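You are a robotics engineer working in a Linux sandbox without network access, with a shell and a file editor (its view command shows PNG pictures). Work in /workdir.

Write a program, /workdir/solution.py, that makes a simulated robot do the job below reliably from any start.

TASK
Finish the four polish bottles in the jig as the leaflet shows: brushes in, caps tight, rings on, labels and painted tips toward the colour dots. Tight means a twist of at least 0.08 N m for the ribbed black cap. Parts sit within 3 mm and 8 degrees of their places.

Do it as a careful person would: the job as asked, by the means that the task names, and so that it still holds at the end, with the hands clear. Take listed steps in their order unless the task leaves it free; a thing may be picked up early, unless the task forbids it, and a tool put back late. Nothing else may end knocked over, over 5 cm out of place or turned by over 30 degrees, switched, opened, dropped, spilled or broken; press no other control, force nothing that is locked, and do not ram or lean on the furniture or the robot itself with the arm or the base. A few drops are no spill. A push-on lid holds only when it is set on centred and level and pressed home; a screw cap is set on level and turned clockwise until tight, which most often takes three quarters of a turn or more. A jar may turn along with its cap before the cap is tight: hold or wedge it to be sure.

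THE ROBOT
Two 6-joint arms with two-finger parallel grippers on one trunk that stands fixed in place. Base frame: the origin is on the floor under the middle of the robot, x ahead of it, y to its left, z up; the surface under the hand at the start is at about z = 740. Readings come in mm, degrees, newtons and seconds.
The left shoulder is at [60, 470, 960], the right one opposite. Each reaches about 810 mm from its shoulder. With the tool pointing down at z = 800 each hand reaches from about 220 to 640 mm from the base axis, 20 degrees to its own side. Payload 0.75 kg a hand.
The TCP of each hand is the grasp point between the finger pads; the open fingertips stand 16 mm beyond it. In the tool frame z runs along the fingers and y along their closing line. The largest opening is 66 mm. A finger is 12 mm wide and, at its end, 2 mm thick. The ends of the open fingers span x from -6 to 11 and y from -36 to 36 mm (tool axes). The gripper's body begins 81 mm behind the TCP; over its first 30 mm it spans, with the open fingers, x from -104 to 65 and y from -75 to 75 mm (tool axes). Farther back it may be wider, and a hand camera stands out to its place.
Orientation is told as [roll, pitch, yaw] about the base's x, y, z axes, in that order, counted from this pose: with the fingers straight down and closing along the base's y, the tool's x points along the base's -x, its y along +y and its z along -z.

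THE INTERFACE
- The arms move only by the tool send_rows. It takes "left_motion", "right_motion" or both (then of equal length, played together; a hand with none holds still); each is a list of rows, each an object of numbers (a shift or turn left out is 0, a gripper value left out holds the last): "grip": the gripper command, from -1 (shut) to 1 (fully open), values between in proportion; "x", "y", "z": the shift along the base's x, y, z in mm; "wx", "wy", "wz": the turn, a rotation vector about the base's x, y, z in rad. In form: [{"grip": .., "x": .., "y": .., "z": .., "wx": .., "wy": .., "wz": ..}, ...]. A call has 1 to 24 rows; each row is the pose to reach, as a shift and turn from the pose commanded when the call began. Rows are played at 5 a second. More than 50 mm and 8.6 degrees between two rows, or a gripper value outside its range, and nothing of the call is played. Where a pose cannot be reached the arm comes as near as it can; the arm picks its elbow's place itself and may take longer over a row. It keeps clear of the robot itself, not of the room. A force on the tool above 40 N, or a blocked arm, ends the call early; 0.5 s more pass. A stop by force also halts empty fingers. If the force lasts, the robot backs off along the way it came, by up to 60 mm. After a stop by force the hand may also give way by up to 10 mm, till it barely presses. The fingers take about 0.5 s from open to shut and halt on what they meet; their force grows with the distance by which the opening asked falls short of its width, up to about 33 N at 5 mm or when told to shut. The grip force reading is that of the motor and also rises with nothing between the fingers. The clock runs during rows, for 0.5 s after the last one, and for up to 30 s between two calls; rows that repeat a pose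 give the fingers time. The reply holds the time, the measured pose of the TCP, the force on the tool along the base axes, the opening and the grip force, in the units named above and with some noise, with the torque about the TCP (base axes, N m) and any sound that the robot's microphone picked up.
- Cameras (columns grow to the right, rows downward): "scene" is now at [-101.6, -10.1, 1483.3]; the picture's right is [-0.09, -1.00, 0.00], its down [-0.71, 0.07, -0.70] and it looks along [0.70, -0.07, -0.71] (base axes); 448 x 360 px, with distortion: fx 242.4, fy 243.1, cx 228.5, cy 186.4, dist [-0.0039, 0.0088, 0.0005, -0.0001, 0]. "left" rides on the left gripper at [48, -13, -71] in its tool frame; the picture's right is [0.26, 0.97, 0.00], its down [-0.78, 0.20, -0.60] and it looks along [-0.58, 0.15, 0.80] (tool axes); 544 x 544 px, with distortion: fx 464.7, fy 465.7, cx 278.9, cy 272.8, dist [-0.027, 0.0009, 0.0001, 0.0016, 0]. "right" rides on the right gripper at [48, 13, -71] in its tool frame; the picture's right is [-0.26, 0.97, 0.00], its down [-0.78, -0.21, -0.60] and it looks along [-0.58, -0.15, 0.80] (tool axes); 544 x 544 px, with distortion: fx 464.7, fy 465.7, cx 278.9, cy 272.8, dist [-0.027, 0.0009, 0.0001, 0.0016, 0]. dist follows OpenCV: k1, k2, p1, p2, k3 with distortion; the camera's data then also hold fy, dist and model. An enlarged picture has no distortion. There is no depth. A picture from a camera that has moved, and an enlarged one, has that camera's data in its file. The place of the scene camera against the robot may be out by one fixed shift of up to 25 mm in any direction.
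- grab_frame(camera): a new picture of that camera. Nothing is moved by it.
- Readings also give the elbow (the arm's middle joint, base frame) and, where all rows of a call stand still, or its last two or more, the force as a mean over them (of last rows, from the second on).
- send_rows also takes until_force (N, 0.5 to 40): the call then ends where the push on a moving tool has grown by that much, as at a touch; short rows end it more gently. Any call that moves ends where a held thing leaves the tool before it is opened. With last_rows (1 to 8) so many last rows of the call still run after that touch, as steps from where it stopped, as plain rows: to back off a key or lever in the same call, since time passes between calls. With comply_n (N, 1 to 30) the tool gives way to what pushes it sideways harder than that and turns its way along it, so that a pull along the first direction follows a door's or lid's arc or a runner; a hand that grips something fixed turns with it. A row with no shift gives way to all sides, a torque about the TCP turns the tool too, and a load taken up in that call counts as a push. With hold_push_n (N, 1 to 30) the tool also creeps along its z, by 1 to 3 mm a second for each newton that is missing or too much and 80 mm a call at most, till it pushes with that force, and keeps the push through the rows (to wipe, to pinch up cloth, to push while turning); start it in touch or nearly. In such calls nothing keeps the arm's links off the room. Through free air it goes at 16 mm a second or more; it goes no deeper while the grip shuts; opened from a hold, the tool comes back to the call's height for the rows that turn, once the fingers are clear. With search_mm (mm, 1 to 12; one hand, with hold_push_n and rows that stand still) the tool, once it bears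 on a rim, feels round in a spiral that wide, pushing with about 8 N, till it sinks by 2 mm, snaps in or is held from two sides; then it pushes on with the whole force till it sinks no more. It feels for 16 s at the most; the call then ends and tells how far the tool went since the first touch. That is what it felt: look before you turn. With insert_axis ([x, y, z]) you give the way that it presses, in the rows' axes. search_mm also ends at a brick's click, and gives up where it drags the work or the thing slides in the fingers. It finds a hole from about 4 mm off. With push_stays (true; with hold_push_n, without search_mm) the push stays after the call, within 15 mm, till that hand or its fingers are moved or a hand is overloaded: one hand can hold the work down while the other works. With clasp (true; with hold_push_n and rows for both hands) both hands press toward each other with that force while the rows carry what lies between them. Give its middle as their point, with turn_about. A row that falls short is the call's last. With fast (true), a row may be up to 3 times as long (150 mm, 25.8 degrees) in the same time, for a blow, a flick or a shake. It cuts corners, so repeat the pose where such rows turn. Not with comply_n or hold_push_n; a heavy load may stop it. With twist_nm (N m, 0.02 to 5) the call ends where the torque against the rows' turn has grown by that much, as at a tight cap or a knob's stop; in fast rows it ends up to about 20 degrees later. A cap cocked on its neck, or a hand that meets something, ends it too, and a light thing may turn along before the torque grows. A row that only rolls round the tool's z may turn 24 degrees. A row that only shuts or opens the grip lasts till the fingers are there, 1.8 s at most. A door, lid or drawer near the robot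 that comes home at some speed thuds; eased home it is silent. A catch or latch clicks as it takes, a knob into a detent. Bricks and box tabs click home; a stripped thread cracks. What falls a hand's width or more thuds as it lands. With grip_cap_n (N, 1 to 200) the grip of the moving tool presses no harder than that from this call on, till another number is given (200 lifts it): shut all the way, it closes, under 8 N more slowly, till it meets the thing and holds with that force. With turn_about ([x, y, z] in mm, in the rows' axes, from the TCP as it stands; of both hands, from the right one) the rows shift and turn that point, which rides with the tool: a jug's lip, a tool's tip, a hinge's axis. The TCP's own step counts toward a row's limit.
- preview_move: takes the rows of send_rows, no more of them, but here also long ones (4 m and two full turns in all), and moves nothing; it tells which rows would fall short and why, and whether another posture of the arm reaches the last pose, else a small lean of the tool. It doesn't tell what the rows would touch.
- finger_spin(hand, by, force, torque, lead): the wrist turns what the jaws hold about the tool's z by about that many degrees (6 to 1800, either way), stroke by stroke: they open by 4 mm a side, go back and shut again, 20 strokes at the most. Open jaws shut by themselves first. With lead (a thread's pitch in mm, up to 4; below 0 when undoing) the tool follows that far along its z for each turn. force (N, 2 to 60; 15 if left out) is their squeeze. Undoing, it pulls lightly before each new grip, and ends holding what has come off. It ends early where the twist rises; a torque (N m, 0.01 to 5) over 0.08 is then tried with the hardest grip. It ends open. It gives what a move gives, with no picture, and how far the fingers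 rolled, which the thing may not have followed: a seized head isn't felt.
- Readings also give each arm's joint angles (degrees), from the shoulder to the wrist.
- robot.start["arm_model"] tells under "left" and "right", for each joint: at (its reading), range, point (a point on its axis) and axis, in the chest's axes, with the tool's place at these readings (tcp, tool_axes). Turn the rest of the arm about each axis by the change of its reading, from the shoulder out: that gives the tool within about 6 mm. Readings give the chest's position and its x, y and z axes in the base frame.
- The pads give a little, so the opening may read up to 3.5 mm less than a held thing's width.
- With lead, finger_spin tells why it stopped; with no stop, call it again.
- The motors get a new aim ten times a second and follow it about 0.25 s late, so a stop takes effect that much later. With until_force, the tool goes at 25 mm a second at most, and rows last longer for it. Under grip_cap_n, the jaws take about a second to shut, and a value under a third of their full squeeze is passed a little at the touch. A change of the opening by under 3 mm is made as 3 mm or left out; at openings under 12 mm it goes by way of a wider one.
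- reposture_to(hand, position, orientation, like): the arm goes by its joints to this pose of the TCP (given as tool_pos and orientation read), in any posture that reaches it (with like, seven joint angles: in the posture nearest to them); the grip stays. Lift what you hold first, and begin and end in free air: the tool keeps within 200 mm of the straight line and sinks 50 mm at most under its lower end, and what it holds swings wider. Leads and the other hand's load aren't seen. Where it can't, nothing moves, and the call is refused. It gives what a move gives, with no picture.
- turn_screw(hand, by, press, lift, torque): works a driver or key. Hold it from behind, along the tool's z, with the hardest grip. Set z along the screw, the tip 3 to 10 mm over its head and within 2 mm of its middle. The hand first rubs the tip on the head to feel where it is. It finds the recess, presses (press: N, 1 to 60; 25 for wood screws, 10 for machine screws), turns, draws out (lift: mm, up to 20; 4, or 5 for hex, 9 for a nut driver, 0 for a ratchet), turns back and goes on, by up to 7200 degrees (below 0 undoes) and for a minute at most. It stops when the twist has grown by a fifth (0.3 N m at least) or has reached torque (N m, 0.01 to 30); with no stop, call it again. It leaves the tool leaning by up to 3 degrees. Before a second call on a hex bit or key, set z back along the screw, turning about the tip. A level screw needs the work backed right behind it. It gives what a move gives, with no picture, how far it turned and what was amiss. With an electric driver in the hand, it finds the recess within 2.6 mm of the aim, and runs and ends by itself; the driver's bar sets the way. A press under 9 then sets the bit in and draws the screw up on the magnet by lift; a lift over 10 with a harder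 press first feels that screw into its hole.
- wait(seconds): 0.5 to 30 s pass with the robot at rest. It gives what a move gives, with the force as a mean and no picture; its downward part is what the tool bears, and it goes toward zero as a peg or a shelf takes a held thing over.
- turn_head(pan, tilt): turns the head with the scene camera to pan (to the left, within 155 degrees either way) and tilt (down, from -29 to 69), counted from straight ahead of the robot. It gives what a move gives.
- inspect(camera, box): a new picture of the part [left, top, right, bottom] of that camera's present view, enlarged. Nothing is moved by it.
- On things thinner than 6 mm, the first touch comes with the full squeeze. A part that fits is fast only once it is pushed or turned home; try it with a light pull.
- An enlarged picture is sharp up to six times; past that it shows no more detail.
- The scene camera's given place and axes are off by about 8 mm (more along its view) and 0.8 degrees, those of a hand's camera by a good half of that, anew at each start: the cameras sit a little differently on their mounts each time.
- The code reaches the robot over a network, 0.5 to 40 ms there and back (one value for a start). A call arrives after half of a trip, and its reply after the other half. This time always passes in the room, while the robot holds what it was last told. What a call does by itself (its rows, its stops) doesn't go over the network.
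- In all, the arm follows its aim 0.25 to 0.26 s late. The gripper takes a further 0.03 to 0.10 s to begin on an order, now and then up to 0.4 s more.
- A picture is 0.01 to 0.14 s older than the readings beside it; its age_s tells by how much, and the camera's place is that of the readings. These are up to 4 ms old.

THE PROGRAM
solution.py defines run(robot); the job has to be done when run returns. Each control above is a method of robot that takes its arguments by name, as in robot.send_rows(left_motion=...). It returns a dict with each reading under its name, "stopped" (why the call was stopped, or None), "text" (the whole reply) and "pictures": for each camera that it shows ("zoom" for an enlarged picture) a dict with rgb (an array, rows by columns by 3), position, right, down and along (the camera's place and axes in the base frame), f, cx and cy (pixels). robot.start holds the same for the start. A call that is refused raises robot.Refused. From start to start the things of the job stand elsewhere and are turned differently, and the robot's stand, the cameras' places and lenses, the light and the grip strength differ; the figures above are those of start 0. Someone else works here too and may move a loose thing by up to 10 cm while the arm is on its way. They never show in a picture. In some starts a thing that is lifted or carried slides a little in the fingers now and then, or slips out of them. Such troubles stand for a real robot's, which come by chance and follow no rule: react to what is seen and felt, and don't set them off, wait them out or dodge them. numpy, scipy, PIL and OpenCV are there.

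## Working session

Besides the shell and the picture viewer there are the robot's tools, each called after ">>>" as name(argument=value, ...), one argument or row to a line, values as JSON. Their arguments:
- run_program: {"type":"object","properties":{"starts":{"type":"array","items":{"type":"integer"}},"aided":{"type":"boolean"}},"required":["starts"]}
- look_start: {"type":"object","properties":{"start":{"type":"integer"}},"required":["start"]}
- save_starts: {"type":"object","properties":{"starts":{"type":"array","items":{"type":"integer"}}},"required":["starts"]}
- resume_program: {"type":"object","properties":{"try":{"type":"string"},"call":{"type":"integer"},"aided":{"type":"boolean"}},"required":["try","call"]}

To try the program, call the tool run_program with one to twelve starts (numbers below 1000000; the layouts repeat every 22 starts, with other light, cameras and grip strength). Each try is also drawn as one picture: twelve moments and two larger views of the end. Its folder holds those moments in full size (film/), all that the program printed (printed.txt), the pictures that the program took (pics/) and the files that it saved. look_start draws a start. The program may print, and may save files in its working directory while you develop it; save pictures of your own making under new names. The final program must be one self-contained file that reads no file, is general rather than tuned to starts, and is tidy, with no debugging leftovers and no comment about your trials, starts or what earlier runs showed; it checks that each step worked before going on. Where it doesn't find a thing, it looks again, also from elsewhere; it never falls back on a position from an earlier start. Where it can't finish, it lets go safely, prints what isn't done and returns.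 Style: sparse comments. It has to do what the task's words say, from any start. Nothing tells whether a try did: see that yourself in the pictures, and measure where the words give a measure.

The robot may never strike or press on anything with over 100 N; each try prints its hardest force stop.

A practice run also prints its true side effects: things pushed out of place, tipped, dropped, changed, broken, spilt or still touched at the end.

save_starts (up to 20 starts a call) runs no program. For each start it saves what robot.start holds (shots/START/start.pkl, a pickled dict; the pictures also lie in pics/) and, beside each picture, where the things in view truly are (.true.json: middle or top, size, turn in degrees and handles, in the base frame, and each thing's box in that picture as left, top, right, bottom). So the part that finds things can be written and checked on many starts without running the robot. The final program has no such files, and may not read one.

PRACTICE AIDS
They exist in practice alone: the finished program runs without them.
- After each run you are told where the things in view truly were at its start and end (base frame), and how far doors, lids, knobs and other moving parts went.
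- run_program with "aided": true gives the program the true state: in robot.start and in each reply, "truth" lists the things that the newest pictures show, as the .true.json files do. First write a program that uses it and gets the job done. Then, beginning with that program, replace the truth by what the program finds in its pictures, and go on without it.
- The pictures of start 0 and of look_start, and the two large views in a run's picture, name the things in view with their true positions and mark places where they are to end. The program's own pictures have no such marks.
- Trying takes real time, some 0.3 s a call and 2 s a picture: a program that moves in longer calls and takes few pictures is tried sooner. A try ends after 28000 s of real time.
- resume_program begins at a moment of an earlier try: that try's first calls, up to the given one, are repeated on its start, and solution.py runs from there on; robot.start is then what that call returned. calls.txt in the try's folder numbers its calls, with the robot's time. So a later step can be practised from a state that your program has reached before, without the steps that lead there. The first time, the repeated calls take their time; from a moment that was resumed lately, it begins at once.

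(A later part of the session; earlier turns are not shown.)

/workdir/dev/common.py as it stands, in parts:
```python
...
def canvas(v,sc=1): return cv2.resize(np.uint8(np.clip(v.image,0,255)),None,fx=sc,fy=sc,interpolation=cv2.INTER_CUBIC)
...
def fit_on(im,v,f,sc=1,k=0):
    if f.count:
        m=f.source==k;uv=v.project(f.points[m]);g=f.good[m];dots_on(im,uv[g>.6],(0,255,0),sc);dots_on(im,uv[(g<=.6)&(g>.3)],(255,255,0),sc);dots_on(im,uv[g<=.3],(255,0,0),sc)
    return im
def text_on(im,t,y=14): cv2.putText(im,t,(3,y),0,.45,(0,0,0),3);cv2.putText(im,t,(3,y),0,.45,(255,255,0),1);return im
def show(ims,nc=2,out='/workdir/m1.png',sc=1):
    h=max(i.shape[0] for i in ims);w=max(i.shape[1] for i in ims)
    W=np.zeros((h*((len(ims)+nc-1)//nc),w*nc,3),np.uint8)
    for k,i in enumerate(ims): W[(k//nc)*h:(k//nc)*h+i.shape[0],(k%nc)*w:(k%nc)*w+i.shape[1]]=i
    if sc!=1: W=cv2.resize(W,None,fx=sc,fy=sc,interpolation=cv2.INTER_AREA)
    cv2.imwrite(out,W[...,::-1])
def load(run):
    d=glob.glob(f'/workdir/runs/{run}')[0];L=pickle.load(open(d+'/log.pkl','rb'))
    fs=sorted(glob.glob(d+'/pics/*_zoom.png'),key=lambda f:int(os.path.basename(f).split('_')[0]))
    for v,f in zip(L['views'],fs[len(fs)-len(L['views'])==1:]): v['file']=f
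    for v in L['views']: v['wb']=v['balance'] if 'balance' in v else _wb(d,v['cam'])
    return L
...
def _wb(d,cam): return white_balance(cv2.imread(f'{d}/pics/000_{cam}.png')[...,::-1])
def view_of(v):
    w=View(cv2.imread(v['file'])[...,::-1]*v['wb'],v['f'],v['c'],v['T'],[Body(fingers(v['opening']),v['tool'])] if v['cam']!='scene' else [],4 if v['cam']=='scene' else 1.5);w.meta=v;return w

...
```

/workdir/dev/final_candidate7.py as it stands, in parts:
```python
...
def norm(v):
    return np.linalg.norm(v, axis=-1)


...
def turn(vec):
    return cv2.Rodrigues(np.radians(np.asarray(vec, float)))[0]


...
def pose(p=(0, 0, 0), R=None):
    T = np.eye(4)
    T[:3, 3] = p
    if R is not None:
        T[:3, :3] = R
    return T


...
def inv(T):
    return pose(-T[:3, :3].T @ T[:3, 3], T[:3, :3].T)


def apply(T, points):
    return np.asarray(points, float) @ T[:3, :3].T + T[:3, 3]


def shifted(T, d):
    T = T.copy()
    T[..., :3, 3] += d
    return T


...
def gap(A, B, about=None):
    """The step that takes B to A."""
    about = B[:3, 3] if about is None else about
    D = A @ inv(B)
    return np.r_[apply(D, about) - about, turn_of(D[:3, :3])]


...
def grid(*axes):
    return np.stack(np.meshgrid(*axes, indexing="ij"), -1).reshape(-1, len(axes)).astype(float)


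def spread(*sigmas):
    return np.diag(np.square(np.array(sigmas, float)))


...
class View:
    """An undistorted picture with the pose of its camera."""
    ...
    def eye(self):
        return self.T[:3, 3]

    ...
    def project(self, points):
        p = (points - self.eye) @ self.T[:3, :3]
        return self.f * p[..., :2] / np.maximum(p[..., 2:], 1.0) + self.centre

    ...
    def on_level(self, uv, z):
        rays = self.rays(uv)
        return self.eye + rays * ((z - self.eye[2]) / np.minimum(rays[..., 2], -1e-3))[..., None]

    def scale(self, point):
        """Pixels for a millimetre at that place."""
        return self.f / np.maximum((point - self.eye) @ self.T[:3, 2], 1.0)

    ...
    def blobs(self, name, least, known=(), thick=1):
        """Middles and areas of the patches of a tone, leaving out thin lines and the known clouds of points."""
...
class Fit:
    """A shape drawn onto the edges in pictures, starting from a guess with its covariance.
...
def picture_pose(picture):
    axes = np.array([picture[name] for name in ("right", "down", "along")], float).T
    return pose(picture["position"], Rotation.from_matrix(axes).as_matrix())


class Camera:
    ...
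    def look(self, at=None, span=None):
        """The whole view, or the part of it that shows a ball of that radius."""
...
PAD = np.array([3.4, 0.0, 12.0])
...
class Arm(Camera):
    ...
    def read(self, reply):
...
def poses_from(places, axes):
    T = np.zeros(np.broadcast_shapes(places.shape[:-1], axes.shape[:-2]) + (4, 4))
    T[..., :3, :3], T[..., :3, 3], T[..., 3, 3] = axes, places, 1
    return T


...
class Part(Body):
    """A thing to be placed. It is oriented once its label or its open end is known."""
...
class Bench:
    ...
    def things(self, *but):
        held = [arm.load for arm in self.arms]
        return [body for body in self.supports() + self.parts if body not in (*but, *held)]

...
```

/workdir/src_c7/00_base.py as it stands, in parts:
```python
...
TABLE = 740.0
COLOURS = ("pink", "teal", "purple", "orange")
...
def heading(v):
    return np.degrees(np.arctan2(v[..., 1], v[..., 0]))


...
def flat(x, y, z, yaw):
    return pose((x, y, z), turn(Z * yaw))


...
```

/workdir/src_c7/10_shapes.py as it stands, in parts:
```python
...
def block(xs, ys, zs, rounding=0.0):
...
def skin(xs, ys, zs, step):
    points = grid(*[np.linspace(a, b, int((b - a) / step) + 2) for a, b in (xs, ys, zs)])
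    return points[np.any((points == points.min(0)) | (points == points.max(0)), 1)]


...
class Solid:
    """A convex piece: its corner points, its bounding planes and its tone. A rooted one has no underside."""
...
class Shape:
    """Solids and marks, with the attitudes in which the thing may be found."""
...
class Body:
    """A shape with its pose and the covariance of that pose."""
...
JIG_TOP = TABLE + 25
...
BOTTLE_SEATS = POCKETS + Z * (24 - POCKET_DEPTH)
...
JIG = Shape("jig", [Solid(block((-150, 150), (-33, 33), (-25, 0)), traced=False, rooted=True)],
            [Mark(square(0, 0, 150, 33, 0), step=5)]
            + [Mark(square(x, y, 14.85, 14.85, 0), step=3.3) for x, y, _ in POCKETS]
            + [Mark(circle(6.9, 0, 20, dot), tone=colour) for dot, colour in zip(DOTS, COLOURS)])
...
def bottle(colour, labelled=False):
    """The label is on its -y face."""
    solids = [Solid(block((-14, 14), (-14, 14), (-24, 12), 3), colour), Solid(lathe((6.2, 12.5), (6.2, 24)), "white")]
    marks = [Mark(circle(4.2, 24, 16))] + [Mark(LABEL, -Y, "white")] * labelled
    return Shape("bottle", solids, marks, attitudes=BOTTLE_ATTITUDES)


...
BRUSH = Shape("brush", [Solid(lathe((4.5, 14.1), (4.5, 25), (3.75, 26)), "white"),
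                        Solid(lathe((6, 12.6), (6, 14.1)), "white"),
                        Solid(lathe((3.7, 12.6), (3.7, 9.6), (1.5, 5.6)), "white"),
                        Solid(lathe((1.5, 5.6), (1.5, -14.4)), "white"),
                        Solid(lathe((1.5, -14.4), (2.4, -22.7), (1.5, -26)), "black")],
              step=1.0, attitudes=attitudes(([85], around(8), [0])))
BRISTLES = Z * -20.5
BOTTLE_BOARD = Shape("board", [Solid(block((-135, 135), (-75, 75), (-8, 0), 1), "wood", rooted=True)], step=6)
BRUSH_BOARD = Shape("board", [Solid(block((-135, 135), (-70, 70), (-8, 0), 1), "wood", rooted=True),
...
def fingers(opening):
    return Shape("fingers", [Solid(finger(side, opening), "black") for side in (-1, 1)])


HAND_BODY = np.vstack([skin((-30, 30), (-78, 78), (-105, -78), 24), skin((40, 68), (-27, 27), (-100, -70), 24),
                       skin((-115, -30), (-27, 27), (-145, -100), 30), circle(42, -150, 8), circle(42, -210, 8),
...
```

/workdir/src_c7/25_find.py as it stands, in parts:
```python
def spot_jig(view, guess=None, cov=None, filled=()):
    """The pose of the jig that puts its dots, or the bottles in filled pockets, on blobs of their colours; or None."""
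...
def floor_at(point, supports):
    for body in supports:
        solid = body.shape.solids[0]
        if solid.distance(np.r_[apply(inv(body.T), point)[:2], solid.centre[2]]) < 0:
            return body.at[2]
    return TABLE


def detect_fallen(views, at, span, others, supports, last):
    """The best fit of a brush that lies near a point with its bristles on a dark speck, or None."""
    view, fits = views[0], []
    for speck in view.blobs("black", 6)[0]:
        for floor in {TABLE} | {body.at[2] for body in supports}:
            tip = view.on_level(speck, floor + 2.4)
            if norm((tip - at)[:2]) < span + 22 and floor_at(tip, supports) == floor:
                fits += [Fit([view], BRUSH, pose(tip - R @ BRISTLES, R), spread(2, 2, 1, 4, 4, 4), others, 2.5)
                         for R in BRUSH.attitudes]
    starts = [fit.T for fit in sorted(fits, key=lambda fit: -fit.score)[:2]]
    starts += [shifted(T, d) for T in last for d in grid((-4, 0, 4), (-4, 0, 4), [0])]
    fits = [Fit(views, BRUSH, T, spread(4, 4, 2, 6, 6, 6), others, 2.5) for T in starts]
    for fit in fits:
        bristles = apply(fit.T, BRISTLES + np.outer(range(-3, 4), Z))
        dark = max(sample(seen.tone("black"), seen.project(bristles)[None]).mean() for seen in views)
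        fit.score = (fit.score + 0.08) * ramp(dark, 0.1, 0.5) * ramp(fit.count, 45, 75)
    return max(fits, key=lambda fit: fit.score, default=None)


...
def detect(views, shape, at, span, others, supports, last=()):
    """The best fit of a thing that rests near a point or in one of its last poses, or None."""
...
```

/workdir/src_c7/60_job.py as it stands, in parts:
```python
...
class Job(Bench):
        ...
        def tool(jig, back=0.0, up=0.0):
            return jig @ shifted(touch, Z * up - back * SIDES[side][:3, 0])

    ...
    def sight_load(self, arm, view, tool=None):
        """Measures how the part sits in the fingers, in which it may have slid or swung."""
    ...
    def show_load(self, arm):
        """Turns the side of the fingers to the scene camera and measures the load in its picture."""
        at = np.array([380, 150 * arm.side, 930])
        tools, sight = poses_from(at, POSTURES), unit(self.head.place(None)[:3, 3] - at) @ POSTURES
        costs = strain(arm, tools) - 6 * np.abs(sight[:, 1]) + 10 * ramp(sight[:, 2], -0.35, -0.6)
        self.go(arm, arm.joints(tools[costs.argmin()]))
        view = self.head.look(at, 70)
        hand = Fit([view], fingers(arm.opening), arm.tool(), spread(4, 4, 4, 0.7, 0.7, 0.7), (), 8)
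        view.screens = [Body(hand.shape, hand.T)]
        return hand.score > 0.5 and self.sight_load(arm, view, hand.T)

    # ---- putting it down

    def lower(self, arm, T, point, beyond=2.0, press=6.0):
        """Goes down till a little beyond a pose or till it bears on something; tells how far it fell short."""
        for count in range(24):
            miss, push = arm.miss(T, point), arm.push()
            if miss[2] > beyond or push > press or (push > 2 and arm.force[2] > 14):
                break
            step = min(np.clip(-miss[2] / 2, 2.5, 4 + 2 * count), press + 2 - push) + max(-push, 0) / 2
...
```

View /workdir/m1.png

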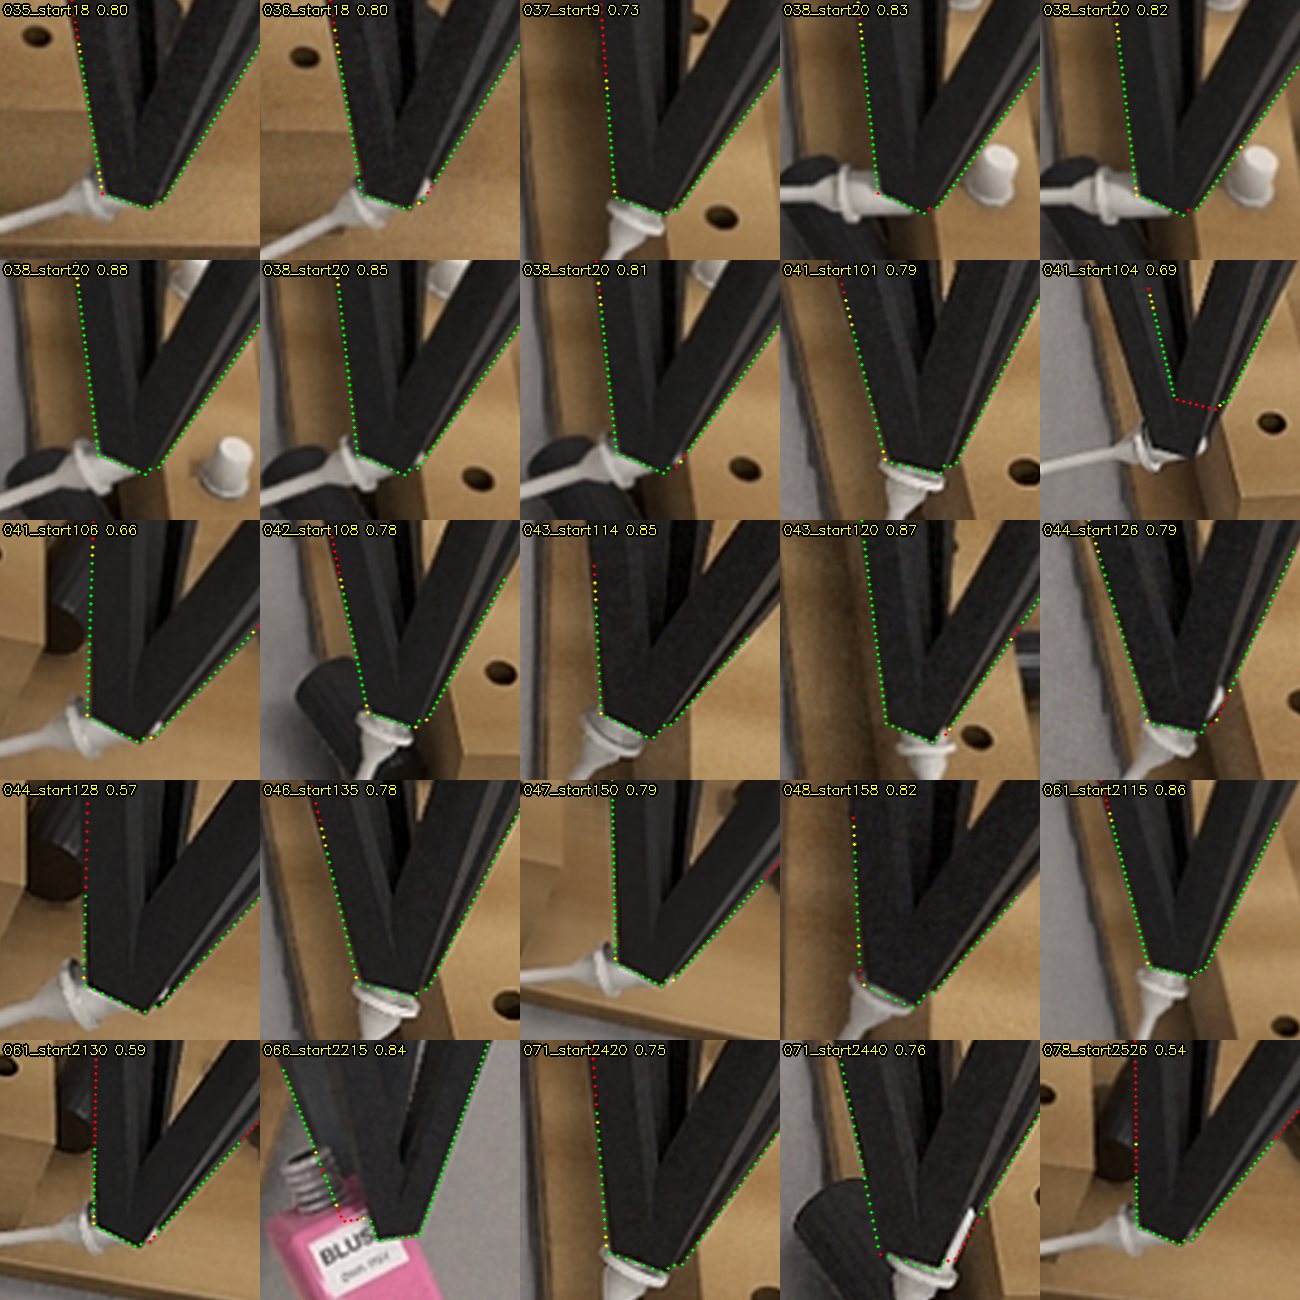

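```bash
cd /workdir && python3 - <<'E'
import re
p='src/60_job.py'; s=open(p).read()
old=s[s.index("        view = self.head.look(at, 70)\n        hand = Fit("):s.index("    # ---- putting it down")]
new='''        view, tool, cov = self.head.look(at, 70), arm.tool(), spread(4, 4, 4, 0.7, 0.7, 0.7)
        fits = [Fit([view], fingers(arm.opening), tool, cov, [Body(PALM, tool)], 3, tool @ pose(shift))
                for shift in grid((-3, 0, 3), [0], (-3, 0, 3))]
        hand = max(fits, key=lambda fit: fit.score - norm(gap(fit.T, tool)[:3]) / 40)
        view.screens = [Body(hand.shape, hand.T)]
        if hand.score > 0.4:
            self.sight_load(arm, view, hand.T)

'''
s=s.replace(old,new); open(p,'w').write(s)
p='src/10_shapes.py'; s=open(p).read()
s=s.replace('''HAND_BODY = np.vstack([skin(''','''PALM = Shape("palm", [Solid(block((-45, 45), (-70, 70), (-100, -35)))])
HAND_BODY = np.vstack([skin(''',1); open(p,'w').write(s)
E
grep -n "show_load" src/*.py
cat > dev/t18g.py <<'E'
from common import *
D=pickle.load(open('dev/showdata.pkl','rb'))
ims=[]
class A: pass
for k,d in enumerate(D):
    if d['opening']>12: continue
    v=view_of(d['v']); sc=2; tool=d['tool']; cov=spread(4, 4, 4, 0.7, 0.7, 0.7)
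    fits = [Fit([v], fingers(d['opening']), tool, cov, [Body(PALM, tool)], 3, tool @ pose(shift)) for shift in grid((-3, 0, 3), [0], (-3, 0, 3))]
    hand = max(fits, key=lambda fit: fit.score - norm(gap(fit.T, tool)[:3]) / 40)
    v.screens=[Body(hand.shape,hand.T)]
    txt=open(f"runs/{d['run']}/log.txt").read().splitlines()
    best=None
    for sw in (-54,0,54):
        a=A(); R=turn(Y*sw)@np.diag([1,-1,-1.]); a.held=pose(np.array([3.4,0,11.5])-R@(Z*20.5),R); a.load=Part(BRUSH,np.eye(4)); h0=a.held
        f=Job.sight_load(None,a,v,hand.T)
        if f and (best is None or f.worth>best[0].worth): best=(f,a.held,sw,gap(a.held,h0,apply(h0,Z*20.5)))
    im=canvas(v,sc)
    if best:
        f=best[0]; fit_on(im,v,f,sc)
        print(k,d['run'],round(hand.score,2),(inv(tool)@hand.T)[:3,3],'brush',round(f.score,2),f.count,best[2],best[3])
    else: print(k,d['run'],round(hand.score,2),'NONE')
    c=v.project(apply(d['tool'],Z*22)); x,y=(c*sc).astype(int)
    ims.append(text_on(im[max(y-110,0):y+110,max(x-160,0):x+80].copy(),f"{d['run']}"))
show(ims,6)
E
python3 dev/t18g.py
```

```text
src/60_job.py:228:    def show_load(self, arm):
src/60_job.py:338:                self.show_load(arm)
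0 035_start18 0.81 [0.9  0.98 0.03] brush 0.92 87 -54 [-1.47  0.23  1.38  0.39 -0.15  0.46]
1 036_start18 0.8 [0.61 0.96 0.14] brush 0.92 85 -54 [0.29 0.22 1.61 0.43 8.43 0.5 ]
2 037_start9 0.73 [0.54 1.13 0.82] brush 0.92 87 0 [ 0.38  0.44  0.55  1.29 -9.63  0.21]
3 038_start20 0.83 [0.66 1.45 0.72] brush 0.9 103 -54 [ -5.08   0.26   5.06   0.38 -10.45   0.61]
4 038_start20 0.82 [0.36 1.69 0.96] brush 0.91 103 -54 [ -5.21   0.32   5.03   0.45 -10.46   0.76]
5 038_start20 0.88 [0.48 1.37 0.86] brush 0.92 93 -54 [-1.51  0.18  3.53  0.54  8.44  0.6 ]
6 038_start20 0.85 [0.56 1.47 1.05] brush 0.93 90 -54 [-0.33  0.47  2.17  0.86  7.83  0.96]
7 038_start20 0.81 [0.39 1.48 0.84] brush 0.92 91 -54 [-0.47  0.52  2.11  0.94  6.38  1.07]
8 041_start101 0.79 [ 0.9   1.15 -0.64] brush 0.93 84 0 [  0.21   0.48  -0.71   1.46 -10.13   0.27]
9 041_start104 0.74 [ 0.33  1.23 -0.27] brush 0.79 83 -54 [-0.42  0.26  1.76  0.34 -9.38  0.64]
10 041_start106 0.66 [0.94 0.52 0.64] brush 0.94 94 -54 [-0.6   0.4   2.33  0.77  7.32  0.78]
11 042_start108 0.78 [ 0.98  0.76 -0.34] brush 0.91 86 0 [-0.76  0.41  0.56  1.28 -9.8   0.2 ]
12 043_start114 0.85 [-0.64  0.75 -0.74] brush 0.85 82 0 [ -1.42   0.2    1.67   0.54 -11.6    0.03]
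13 043_start120 0.87 [2.19 0.23 2.19] brush 0.89 93 0 [ 0.19  0.36  0.42  1.24 23.83 -0.21]
14 044_start126 0.78 [ 0.63  1.19 -0.31] brush 0.82 83 -54 [ 1.11  0.3   0.45  0.79 25.88  0.58]
15 044_start128 0.57 [0.95 0.46 0.23] brush 0.92 93 -54 [-0.64  0.43  1.85  0.83  9.07  0.82]
16 046_start135 0.78 [-0.28  1.34 -0.74] brush 0.91 85 0 [  0.57   0.53   0.04   1.57 -10.28   0.25]
17 047_start150 0.79 [ 0.35  0.77 -0.35] brush 0.92 94 -54 [-0.91  0.33  3.23  0.56 -1.28  0.62]
18 048_start158 0.81 [ 0.01  0.51 -0.24] brush 0.92 78 0 [ -0.96   0.38  -0.46   1.28 -10.43   0.21]
19 061_start2115 0.85 [ 0.07  0.99 -0.74] brush 0.87 86 0 [ -1.23   0.17   1.3    0.89 -10.3    0.13]
20 061_start2130 0.59 [0.3  0.65 0.36] brush 0.9 92 -54 [-0.17  0.4   1.66  0.75 -0.32  0.85]
22 071_start2420 0.8 [0.68 1.39 0.78] brush 0.89 84 0 [  0.13   0.49  -1.28   1.61 -10.28   0.29]
23 071_start2440 0.75 [1.2  1.04 0.37] brush 0.91 83 0 [ 2.43  0.4  -0.98  1.34 -9.82  0.25]
24 078_start2526 0.54 [ 0.3  -0.19  0.1 ] brush 0.94 92 -54 [-1.11  0.47  2.12  0.79 -0.04  0.96]
```

View /workdir/m1.png

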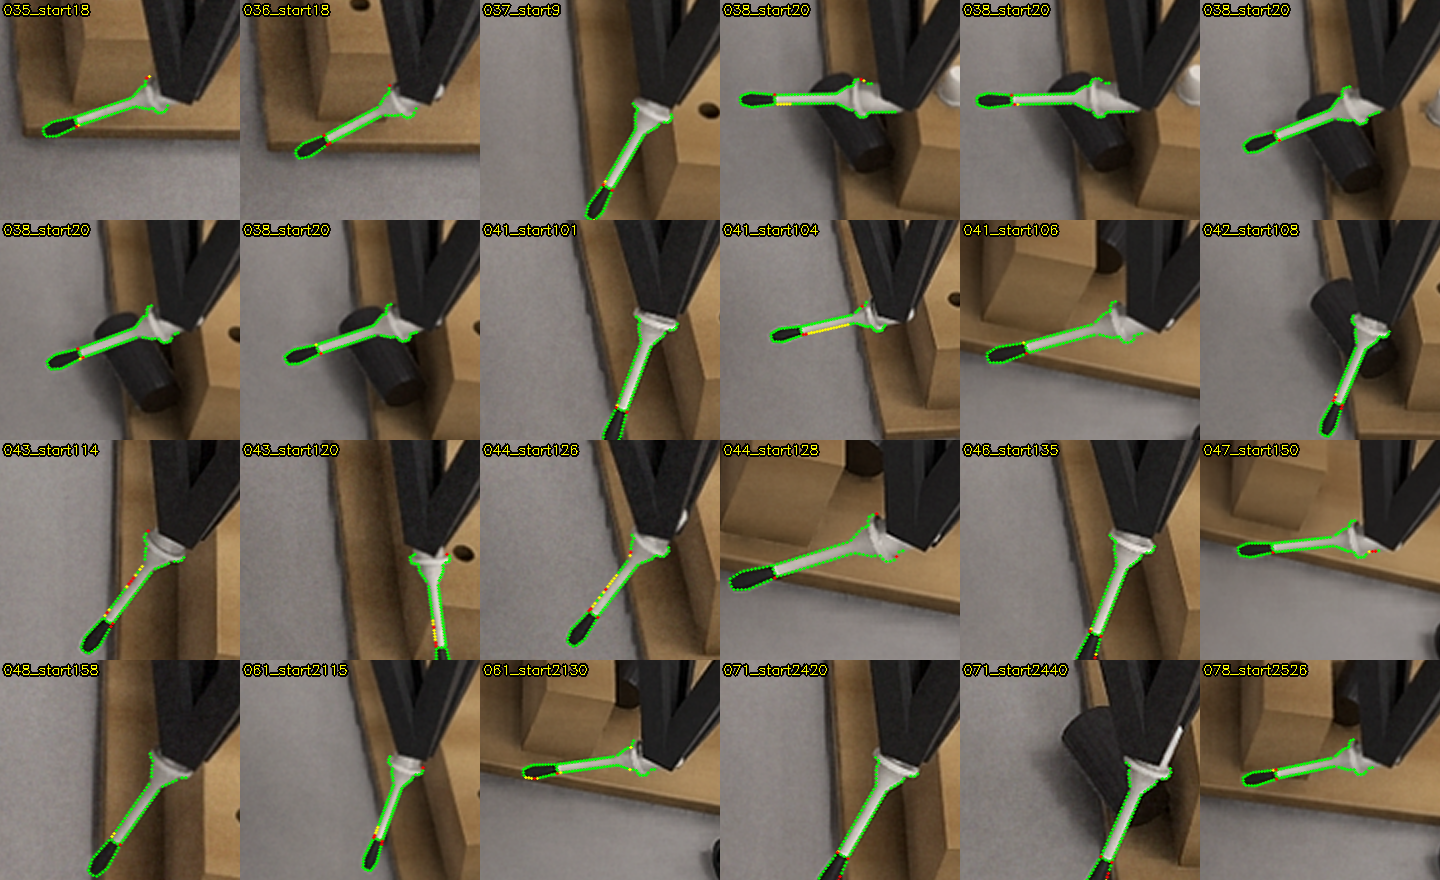

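```bash
cd /workdir && cat > dev/t18h.py <<'E'
from common import *
D=pickle.load(open('dev/showdata.pkl','rb'))
class A: pass
for rot in (0.7,0.2):
  R_=[];S=[]
  for k,d in enumerate(D):
    if d['opening']>12: continue
    v=view_of(d['v']); tool=d['tool']; cov=spread(4, 4, 4, rot,rot,rot)
    fits = [Fit([v], fingers(d['opening']), tool, cov, [Body(PALM, tool)], 3, tool @ pose(shift)) for shift in grid((-3, 0, 3), [0], (-3, 0, 3))]
    hand = max(fits, key=lambda fit: fit.score - norm(gap(fit.T, tool)[:3]) / 40)
    g=gap(inv(tool)@hand.T,np.eye(4),PAD); R_.append(np.r_[g,hand.score])
    if k==24:
        p=pickle.load(open('runs/078_start2526/load_457.pkl','rb')); a=A(); a.held=p['held']; a.load=Part(BRUSH,np.eye(4)); v.screens=[Body(hand.shape,hand.T)]
        f=Job.sight_load(None,a,v,hand.T); print('078 tip shift in brush frame',apply(inv(p['held'])@a.held,Z*-26)-Z*-26,'head',apply(inv(p['held'])@a.held,Z*20)-Z*20)
  R_=np.array(R_); print(rot,'mean',R_.mean(0),'sd',R_.std(0),'min score',R_[:,-1].min())
E
python3 dev/t18h.py
cat > dev/t18i.py <<'E'
from common import *
d='runs/077_start2526/pics/'
print(sorted(os.listdir(d),key=lambda f:int(f.split('_')[0]))[-6:])
for n in (992,999,1114):
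    print([f for f in os.listdir(d) if f.startswith(f'{n}_')])
print(open(glob.glob(d+'992_*.json')[0]).read())
E
python3 dev/t18i.py; grep -n "def detect" -A32 src/25_find.py | sed -n '/def detect(/,$p'
```

```text
078 tip shift in brush frame [-0.61  0.22  0.44] head [ 0.07 -0.44  0.43]
0.7 mean [0.74 0.92 0.19 0.56 0.85 1.02 0.77] sd [0.55 0.46 0.7  0.21 0.41 0.49 0.09] min score 0.5371539805136103
078 tip shift in brush frame [-0.24  0.65  0.56] head [ 0.17 -0.36  0.55]
0.2 mean [0.49 0.56 0.31 0.02 0.05 0.03 0.67] sd [0.59 0.35 0.69 0.01 0.06 0.02 0.07] min score 0.5272302552368374
['2243_zoom.png', '2243_zoom.json', '2245_zoom.png', '2245_zoom.json', '2247_zoom.png', '2247_zoom.json']
['992_zoom.json', '992_zoom.png']
['999_zoom.png', '999_zoom.json']
['1114_zoom.json', '1114_zoom.png']
{"position": [-114.6, 16.6, 1468.1], "right": [0.1772, -0.9842, 0.0], "down": [-0.797, -0.1435, -0.5866], "along": [0.5773, 0.104, -0.8099], "f": 893.0, "cx": 83.9, "cy": 120.3, "age_s": 0.032}
204:def detect(views, shape, at, span, others, supports, last=()):
205-    """The best fit of a thing that rests near a point or in one of its last poses, or None."""
206-    if shape is BRUSH:
207-        return detect_fallen(views, at, span, others, supports, last)
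208-    fits = []
209-    for view in views[:2]:
210-        for T in proposals(view, shape, at, span, others, 5 if shape.name == "bottle" else 3):
211-            tries = at_rest([view], shape, T, others, supports, 3.5)
212-            fits += sorted(tries, key=lambda fit: -fit.score)[:2]
213-    starts = []
214-    for fit in sorted(fits, key=lambda fit: -fit.score):
215-        if fit.score > 0.2 and len(starts) < 6 and all(differ(shape, fit.T, T) for T in starts):
216-            starts.append(fit.T)
217-    if shape.name == "cap":
218-        starts = starts[:3] + [T @ pose(Z * along) for T in starts[:1] for along in (-5, 5)]
219-        starts += [turned_over(T) for T in starts]
220-    fits = [fit for T in starts + list(last) for fit in at_rest(views, shape, T, others, supports, 3.0)]
221-    seats = [body.T @ pose(seat) for body in supports if body.shape is JIG for seat in BOTTLE_SEATS]
222-    for seat in seats:
223-        away = norm((seat[:3, 3] - at)[:2]) - span
224-        if shape.name == "bottle" and away < 10:
225-            fits.append(Fit(views, shape, seat, spread(4, 4, 2, 1, 1, 3), others, 5))
226-        if shape.name == "ring" and away < 40:
227-            seated = [seat @ flat(0, 0, SEATS["ring"], spin) for spin in around(12)]
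228-            fits.append(max((Fit(views, shape, T, spread(3, 3, 3, 3, 3, 12), others)
229-                             for T in seated + perches(seated[0])), key=lambda fit: fit.evidence))
230-    return max(fits, key=lambda fit: fit.score, default=None)
231-
232-
233-def mere_shadow(view, fit):
234-    """Whether what has been taken for a cap is too light to be one."""
235-    values = sample(view.smooth.max(2), view.project(apply(fit.T, 0.7 * CAP.surface))[None])
236-    return fit.shape is CAP and np.percentile(values, 25) > 51
```

```bash
cd /workdir && python3 - <<'E'
p='src/60_job.py'; s=open(p).read()
s=s.replace("arm.tool(), spread(4, 4, 4, 0.7, 0.7, 0.7)\n        fits","arm.tool(), spread(4, 4, 4, 0.2, 0.2, 0.2)\n        fits"); open(p,'w').write(s)
p='src/25_find.py'; s=open(p).read()
old='''            if norm((tip - at)[:2]) < span + 22 and floor_at(tip, supports) == floor:
                fits += [Fit([view], BRUSH, pose(tip - R @ BRISTLES, R), spread(2, 2, 1, 4, 4, 4), others, 2.5)
                         for R in BRUSH.attitudes]
'''
new='''            if norm((tip - at)[:2]) < span + 22:
                poses = poses_from(tip - BRUSH.attitudes @ BRISTLES, BRUSH.attitudes)
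                fits += [Fit([view], BRUSH, T, spread(2, 2, 1, 4, 4, 4), others, 2.5) for T in poses
                         if floor in (floor_at(tip, supports), floor_at(apply(T, COLLAR), supports))]
'''
assert old in s; s=s.replace(old,new); open(p,'w').write(s)
p='src/10_shapes.py'; s=open(p).read()
s=s.replace("BRISTLES = Z * -20.5\n","BRISTLES, COLLAR = Z * -20.5, Z * 13.3\n"); open(p,'w').write(s)
E
grep -n "def poses_from" -A8 src/00_base.py
cat > dev/t18i.py <<'E'
from common import *
from common import _wb
d='runs/077_start2526'
ims=[]
for n in map(int,sys.argv[1:]):
    j=json.load(open(f'{d}/pics/{n}_zoom.json')); cam='scene' if j['position'][2]>1400 else 'right'
    v=View(cv2.imread(f'{d}/pics/{n}_zoom.png')[...,::-1]*_wb(d,cam),j['f'],(j['cx'],j['cy']),picture_pose(j),[],4)
    T=spot_jig(v); T=spot_jig(v,filled=[0,1,2,3]) if T is None else T
    im=canvas(v,2)
    if T is None: print(n,cam,'no jig'); ims.append(im); continue
    f=max((Fit([v],JIG,T,spread(15,15,15,2,2,4),(),r) for r in (3,6,12)),key=lambda f:f.score)
    # move the camera so that the jig lies at its true level
    want=flat(*f.T[:2,3],JIG_TOP,heading(f.T[:3,0])); v.T=want@inv(f.T)@v.T
    jig=Body(JIG,want); things=[jig]+[Body(bottle(c),want@pose(s)) for c,s in zip(COLOURS,BOTTLE_SEATS)]
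    uv,area=v.blobs('black',12); pl=v.on_level(uv,TABLE+18); size=area/v.scale(pl)**2
    print(n,cam,'jig',round(f.score,2),want[:3,3])
    for p,s in zip(pl,size):
        if 12<s<130:
            t=time.time(); g=detect([v],BRUSH,p,0,things,[jig])
            print('   ',p,round(s),g and (round(g.score,2),g.count,g.T[:3,3],g.T[:3,2]),round(time.time()-t,2))
            if g and g.score>0.3: fit_on(im,v,g,2)
    ims.append(im)
show(ims,3,sc=0.6)
E
python3 dev/t18i.py 992 999 1114
```

```text
992 scene jig 0.87 [345.86 -30.79 765.  ]
    [ 550.76 -175.99  758.  ] 18 (np.float64(0.23), 127, array([ 560.55, -200.83,  744.28]), array([-0.24, -0.97,  0.08])) 0.33
    [429.32  35.61 758.  ] 33 (np.float64(0.0), 21, array([421.2 ,  34.37, 744.11]), array([-0.98, -0.09,  0.17])) 0.48
    [420.32  70.53 758.  ] 30 (np.float64(0.0), 22, array([430.04,  48.97, 744.15]), array([-0.1 , -0.99,  0.1 ])) 0.5
    [ 470.87 -235.99  758.  ] 57 (np.float64(0.0), 25, array([ 483.18, -261.19,  744.43]), array([-0.13, -0.99,  0.07])) 0.64
    [378.93   9.99 758.  ] 17 (np.float64(0.19), 75, array([390.91,  20.47, 769.29]), array([ 0.83,  0.56, -0.01])) 0.47
    [320.99 -55.74 758.  ] 128 (np.float64(0.0), 27, array([318.93, -45.06, 744.7 ]), array([-0.72,  0.69,  0.1 ])) 0.38
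    [ 288.48 -120.7   758.  ] 73 (np.float64(0.0), 27, array([ 280.5 , -121.33,  744.76]), array([-0.96,  0.24,  0.12])) 0.39
999 scene no jig
1114 right no jig
```

View /workdir/m1.png

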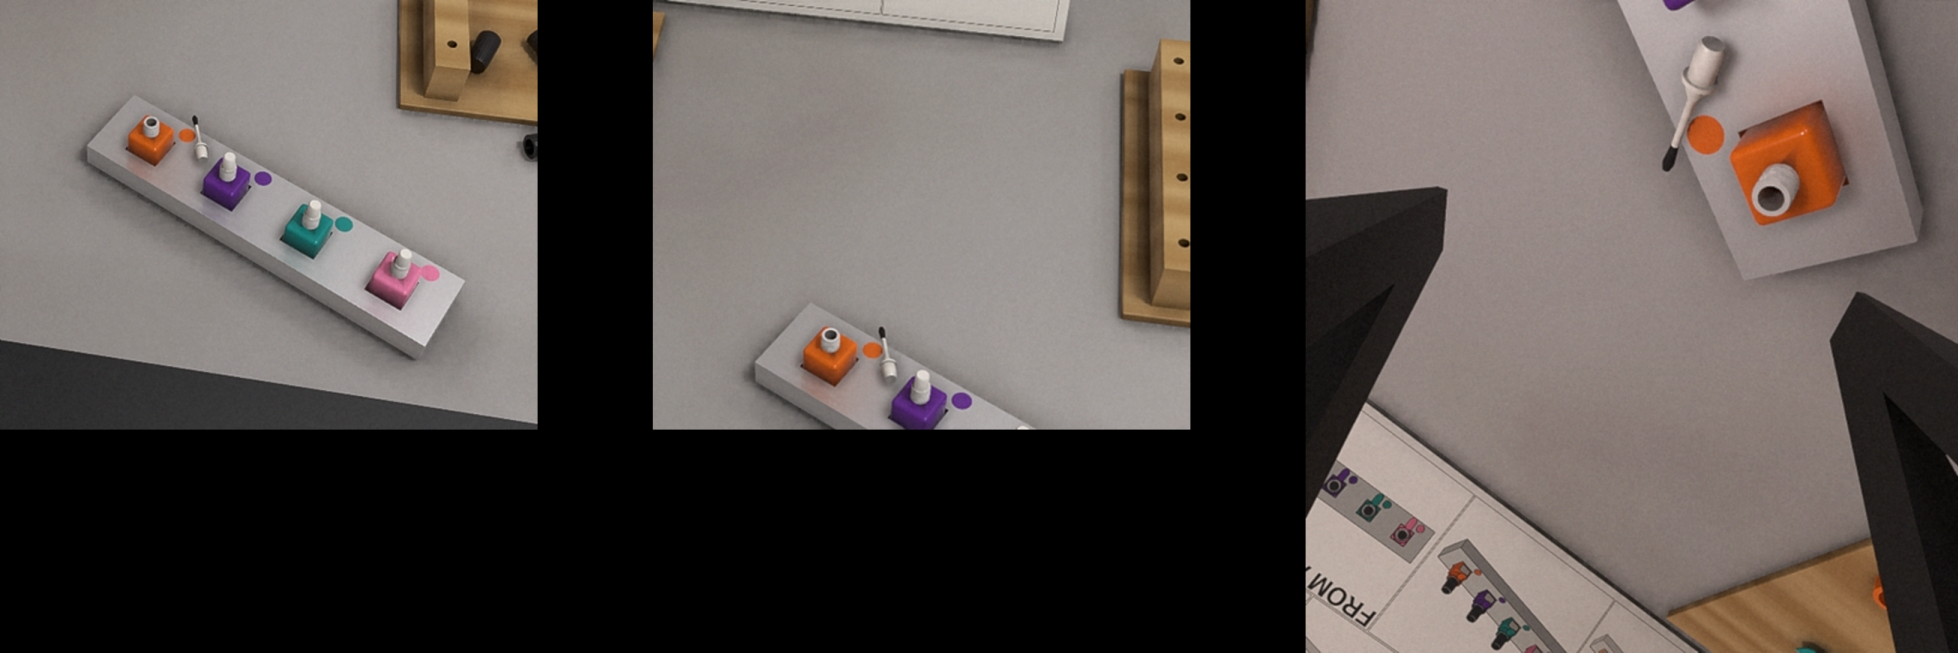

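```bash
cd /workdir && python3 - <<'E'
p='src/25_find.py'; s=open(p).read()
old="    starts = [fit.T for fit in sorted(fits, key=lambda fit: -fit.score)[:2]]\n    starts += [shifted(T, d) for T in last"
assert old in s
s=s.replace(old,"    starts = [fit.T for fit in sorted(fits, key=lambda fit: -fit.score * min(fit.count, 75))[:3]]\n    starts += [shifted(T, d) for T in last"); open(p,'w').write(s)
E
python3 dev/t18i.py 992 ; ls dev/*.py | xargs grep -l "detect_fallen\|BRUSH" | head -20; grep -l "locate whi-brush.*tilt [789][0-9]" runs/*/log.txt
```

```text
992 scene jig 0.87 [345.86 -30.79 765.  ]
    [ 550.76 -175.99  758.  ] 18 (np.float64(0.23), 127, array([ 560.55, -200.83,  744.28]), array([-0.24, -0.97,  0.08])) 0.37
    [429.32  35.61 758.  ] 33 (np.float64(0.63), 97, array([400.18,  28.8 , 768.83]), array([-0.96, -0.27,  0.06])) 0.55
    [420.32  70.53 758.  ] 30 (np.float64(0.37), 87, array([417.34,  48.89, 769.42]), array([ 0.14, -0.99,  0.01])) 0.57
    [ 470.87 -235.99  758.  ] 57 (np.float64(0.51), 120, array([ 479.69, -219.5 ,  744.36]), array([-0.21,  0.98, -0.01])) 0.67
    [378.93   9.99 758.  ] 17 (np.float64(0.19), 75, array([390.91,  20.47, 769.29]), array([ 0.83,  0.56, -0.01])) 0.52
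    [320.99 -55.74 758.  ] 128 (np.float64(0.39), 97, array([300.65, -66.8 , 769.6 ]), array([-0.75, -0.65,  0.14])) 0.42
    [ 288.48 -120.7   758.  ] 73 (np.float64(0.39), 113, array([ 268.43, -131.59,  769.21]), array([-0.73, -0.68,  0.05])) 0.42
dev/b3.py
dev/final_candidate.py
dev/final_candidate2.py
dev/final_candidate3.py
dev/final_candidate4.py
dev/final_candidate5.py
dev/final_candidate6.py
dev/final_candidate7.py
dev/ringyaw2.py
dev/simpush.py
dev/t18a.py
dev/t18g.py
dev/t18h.py
dev/t18i.py
dev/twirlable.py
runs/034_start13/log.txt
runs/041_start104/log.txt
```

View /workdir/m1.png

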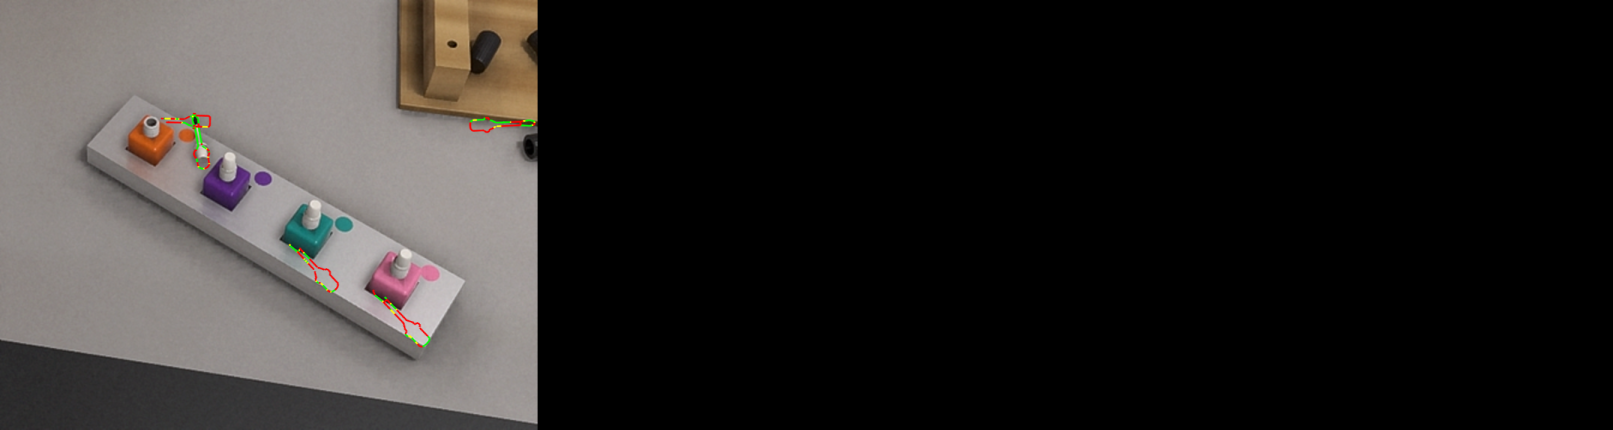

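```bash
cd /workdir && cat > dev/t18j.py <<'E'
from common import *
from common import _wb
d='runs/077_start2526'
def V(n):
    j=json.load(open(f'{d}/pics/{n}_zoom.json')); cam='scene' if j['position'][2]>1400 else 'right'
    return View(cv2.imread(f'{d}/pics/{n}_zoom.png')[...,::-1]*_wb(d,cam),j['f'],(j['cx'],j['cy']),picture_pose(j),[],4 if cam=='scene' else 1.5)
v=V(992); T=spot_jig(v); f=max((Fit([v],JIG,T,spread(15,15,15,2,2,4),(),r) for r in (3,6,12)),key=lambda f:f.score)
want=flat(*f.T[:2,3],JIG_TOP,heading(f.T[:3,0])); v.T=want@inv(f.T)@v.T
jig=Body(JIG,want); things=[jig]+[Body(bottle(c),want@pose(s)) for c,s in zip(COLOURS,BOTTLE_SEATS)]
w=V(1114)
B=bottle('orange'); seat=want@pose(BOTTLE_SEATS[3])
fs=[Fit([w],JIG,want,spread(15,15,15,2,2,4),things[1:],5,shifted(want,s)) for s in grid(range(-30,31,6),range(-30,31,6),(-10,0,10))]
g=max(fs,key=lambda f:f.evidence); print('jig',g.score,g.count,gap(g.T,want)); w.T=want@inv(g.T)@w.T
a=detect([v],BRUSH,np.array([429.3,35.6,758]),0,things,[jig]); print('scene',a.score,a.T[:3,3],a.T[:3,2])
b=detect([w],BRUSH,a.T[:3,3],16,things,[jig],[a.T]); print('hand',b.score,b.count,b.T[:3,3],b.T[:3,2])
c=detect([w,v],BRUSH,a.T[:3,3],16,things,[jig],[b.T]); print('both',c.score,c.scores,c.T[:3,3],c.T[:3,2])
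i1=fit_on(canvas(w,3),w,b,3); x,y=(w.project(b.T[:3,3])*3).astype(int)
i2=fit_on(canvas(v,6),v,a,6); x2,y2=(v.project(a.T[:3,3])*6).astype(int)
show([i1[max(y-250,0):y+250,x-200:x+200],i2[y2-250:y2+250,x2-200:x2+200]],2)
E
python3 dev/t18j.py; grep -n "trouble" src/*.py
```

```text
jig 0.8428014982014842 74 [ 7.3  19.15 -7.6   0.86  1.81  2.1 ]
scene 0.6344094400746189 [400.18  28.8  768.83] [-0.96 -0.27  0.06]
hand 0.6908785941072716 109 [403.46  29.91 768.51] [-0.95 -0.23  0.19]
both 0.7273860948831886 [np.float64(0.6274113631312194), np.float64(0.6868351579547641)] [403.43  29.91 768.56] [-0.95 -0.24  0.19]
src/50_bench.py:37:        self.random, self.lost, self.trouble = np.random.default_rng(0), None, None
src/60_job.py:597:        except (Trouble, ValueError) as trouble:
src/60_job.py:598:            self.trouble = trouble
src/60_job.py:645:    print(f"Not done ({job.trouble}): {', '.join(undone)}." if undone else "All four bottles are finished.")
```

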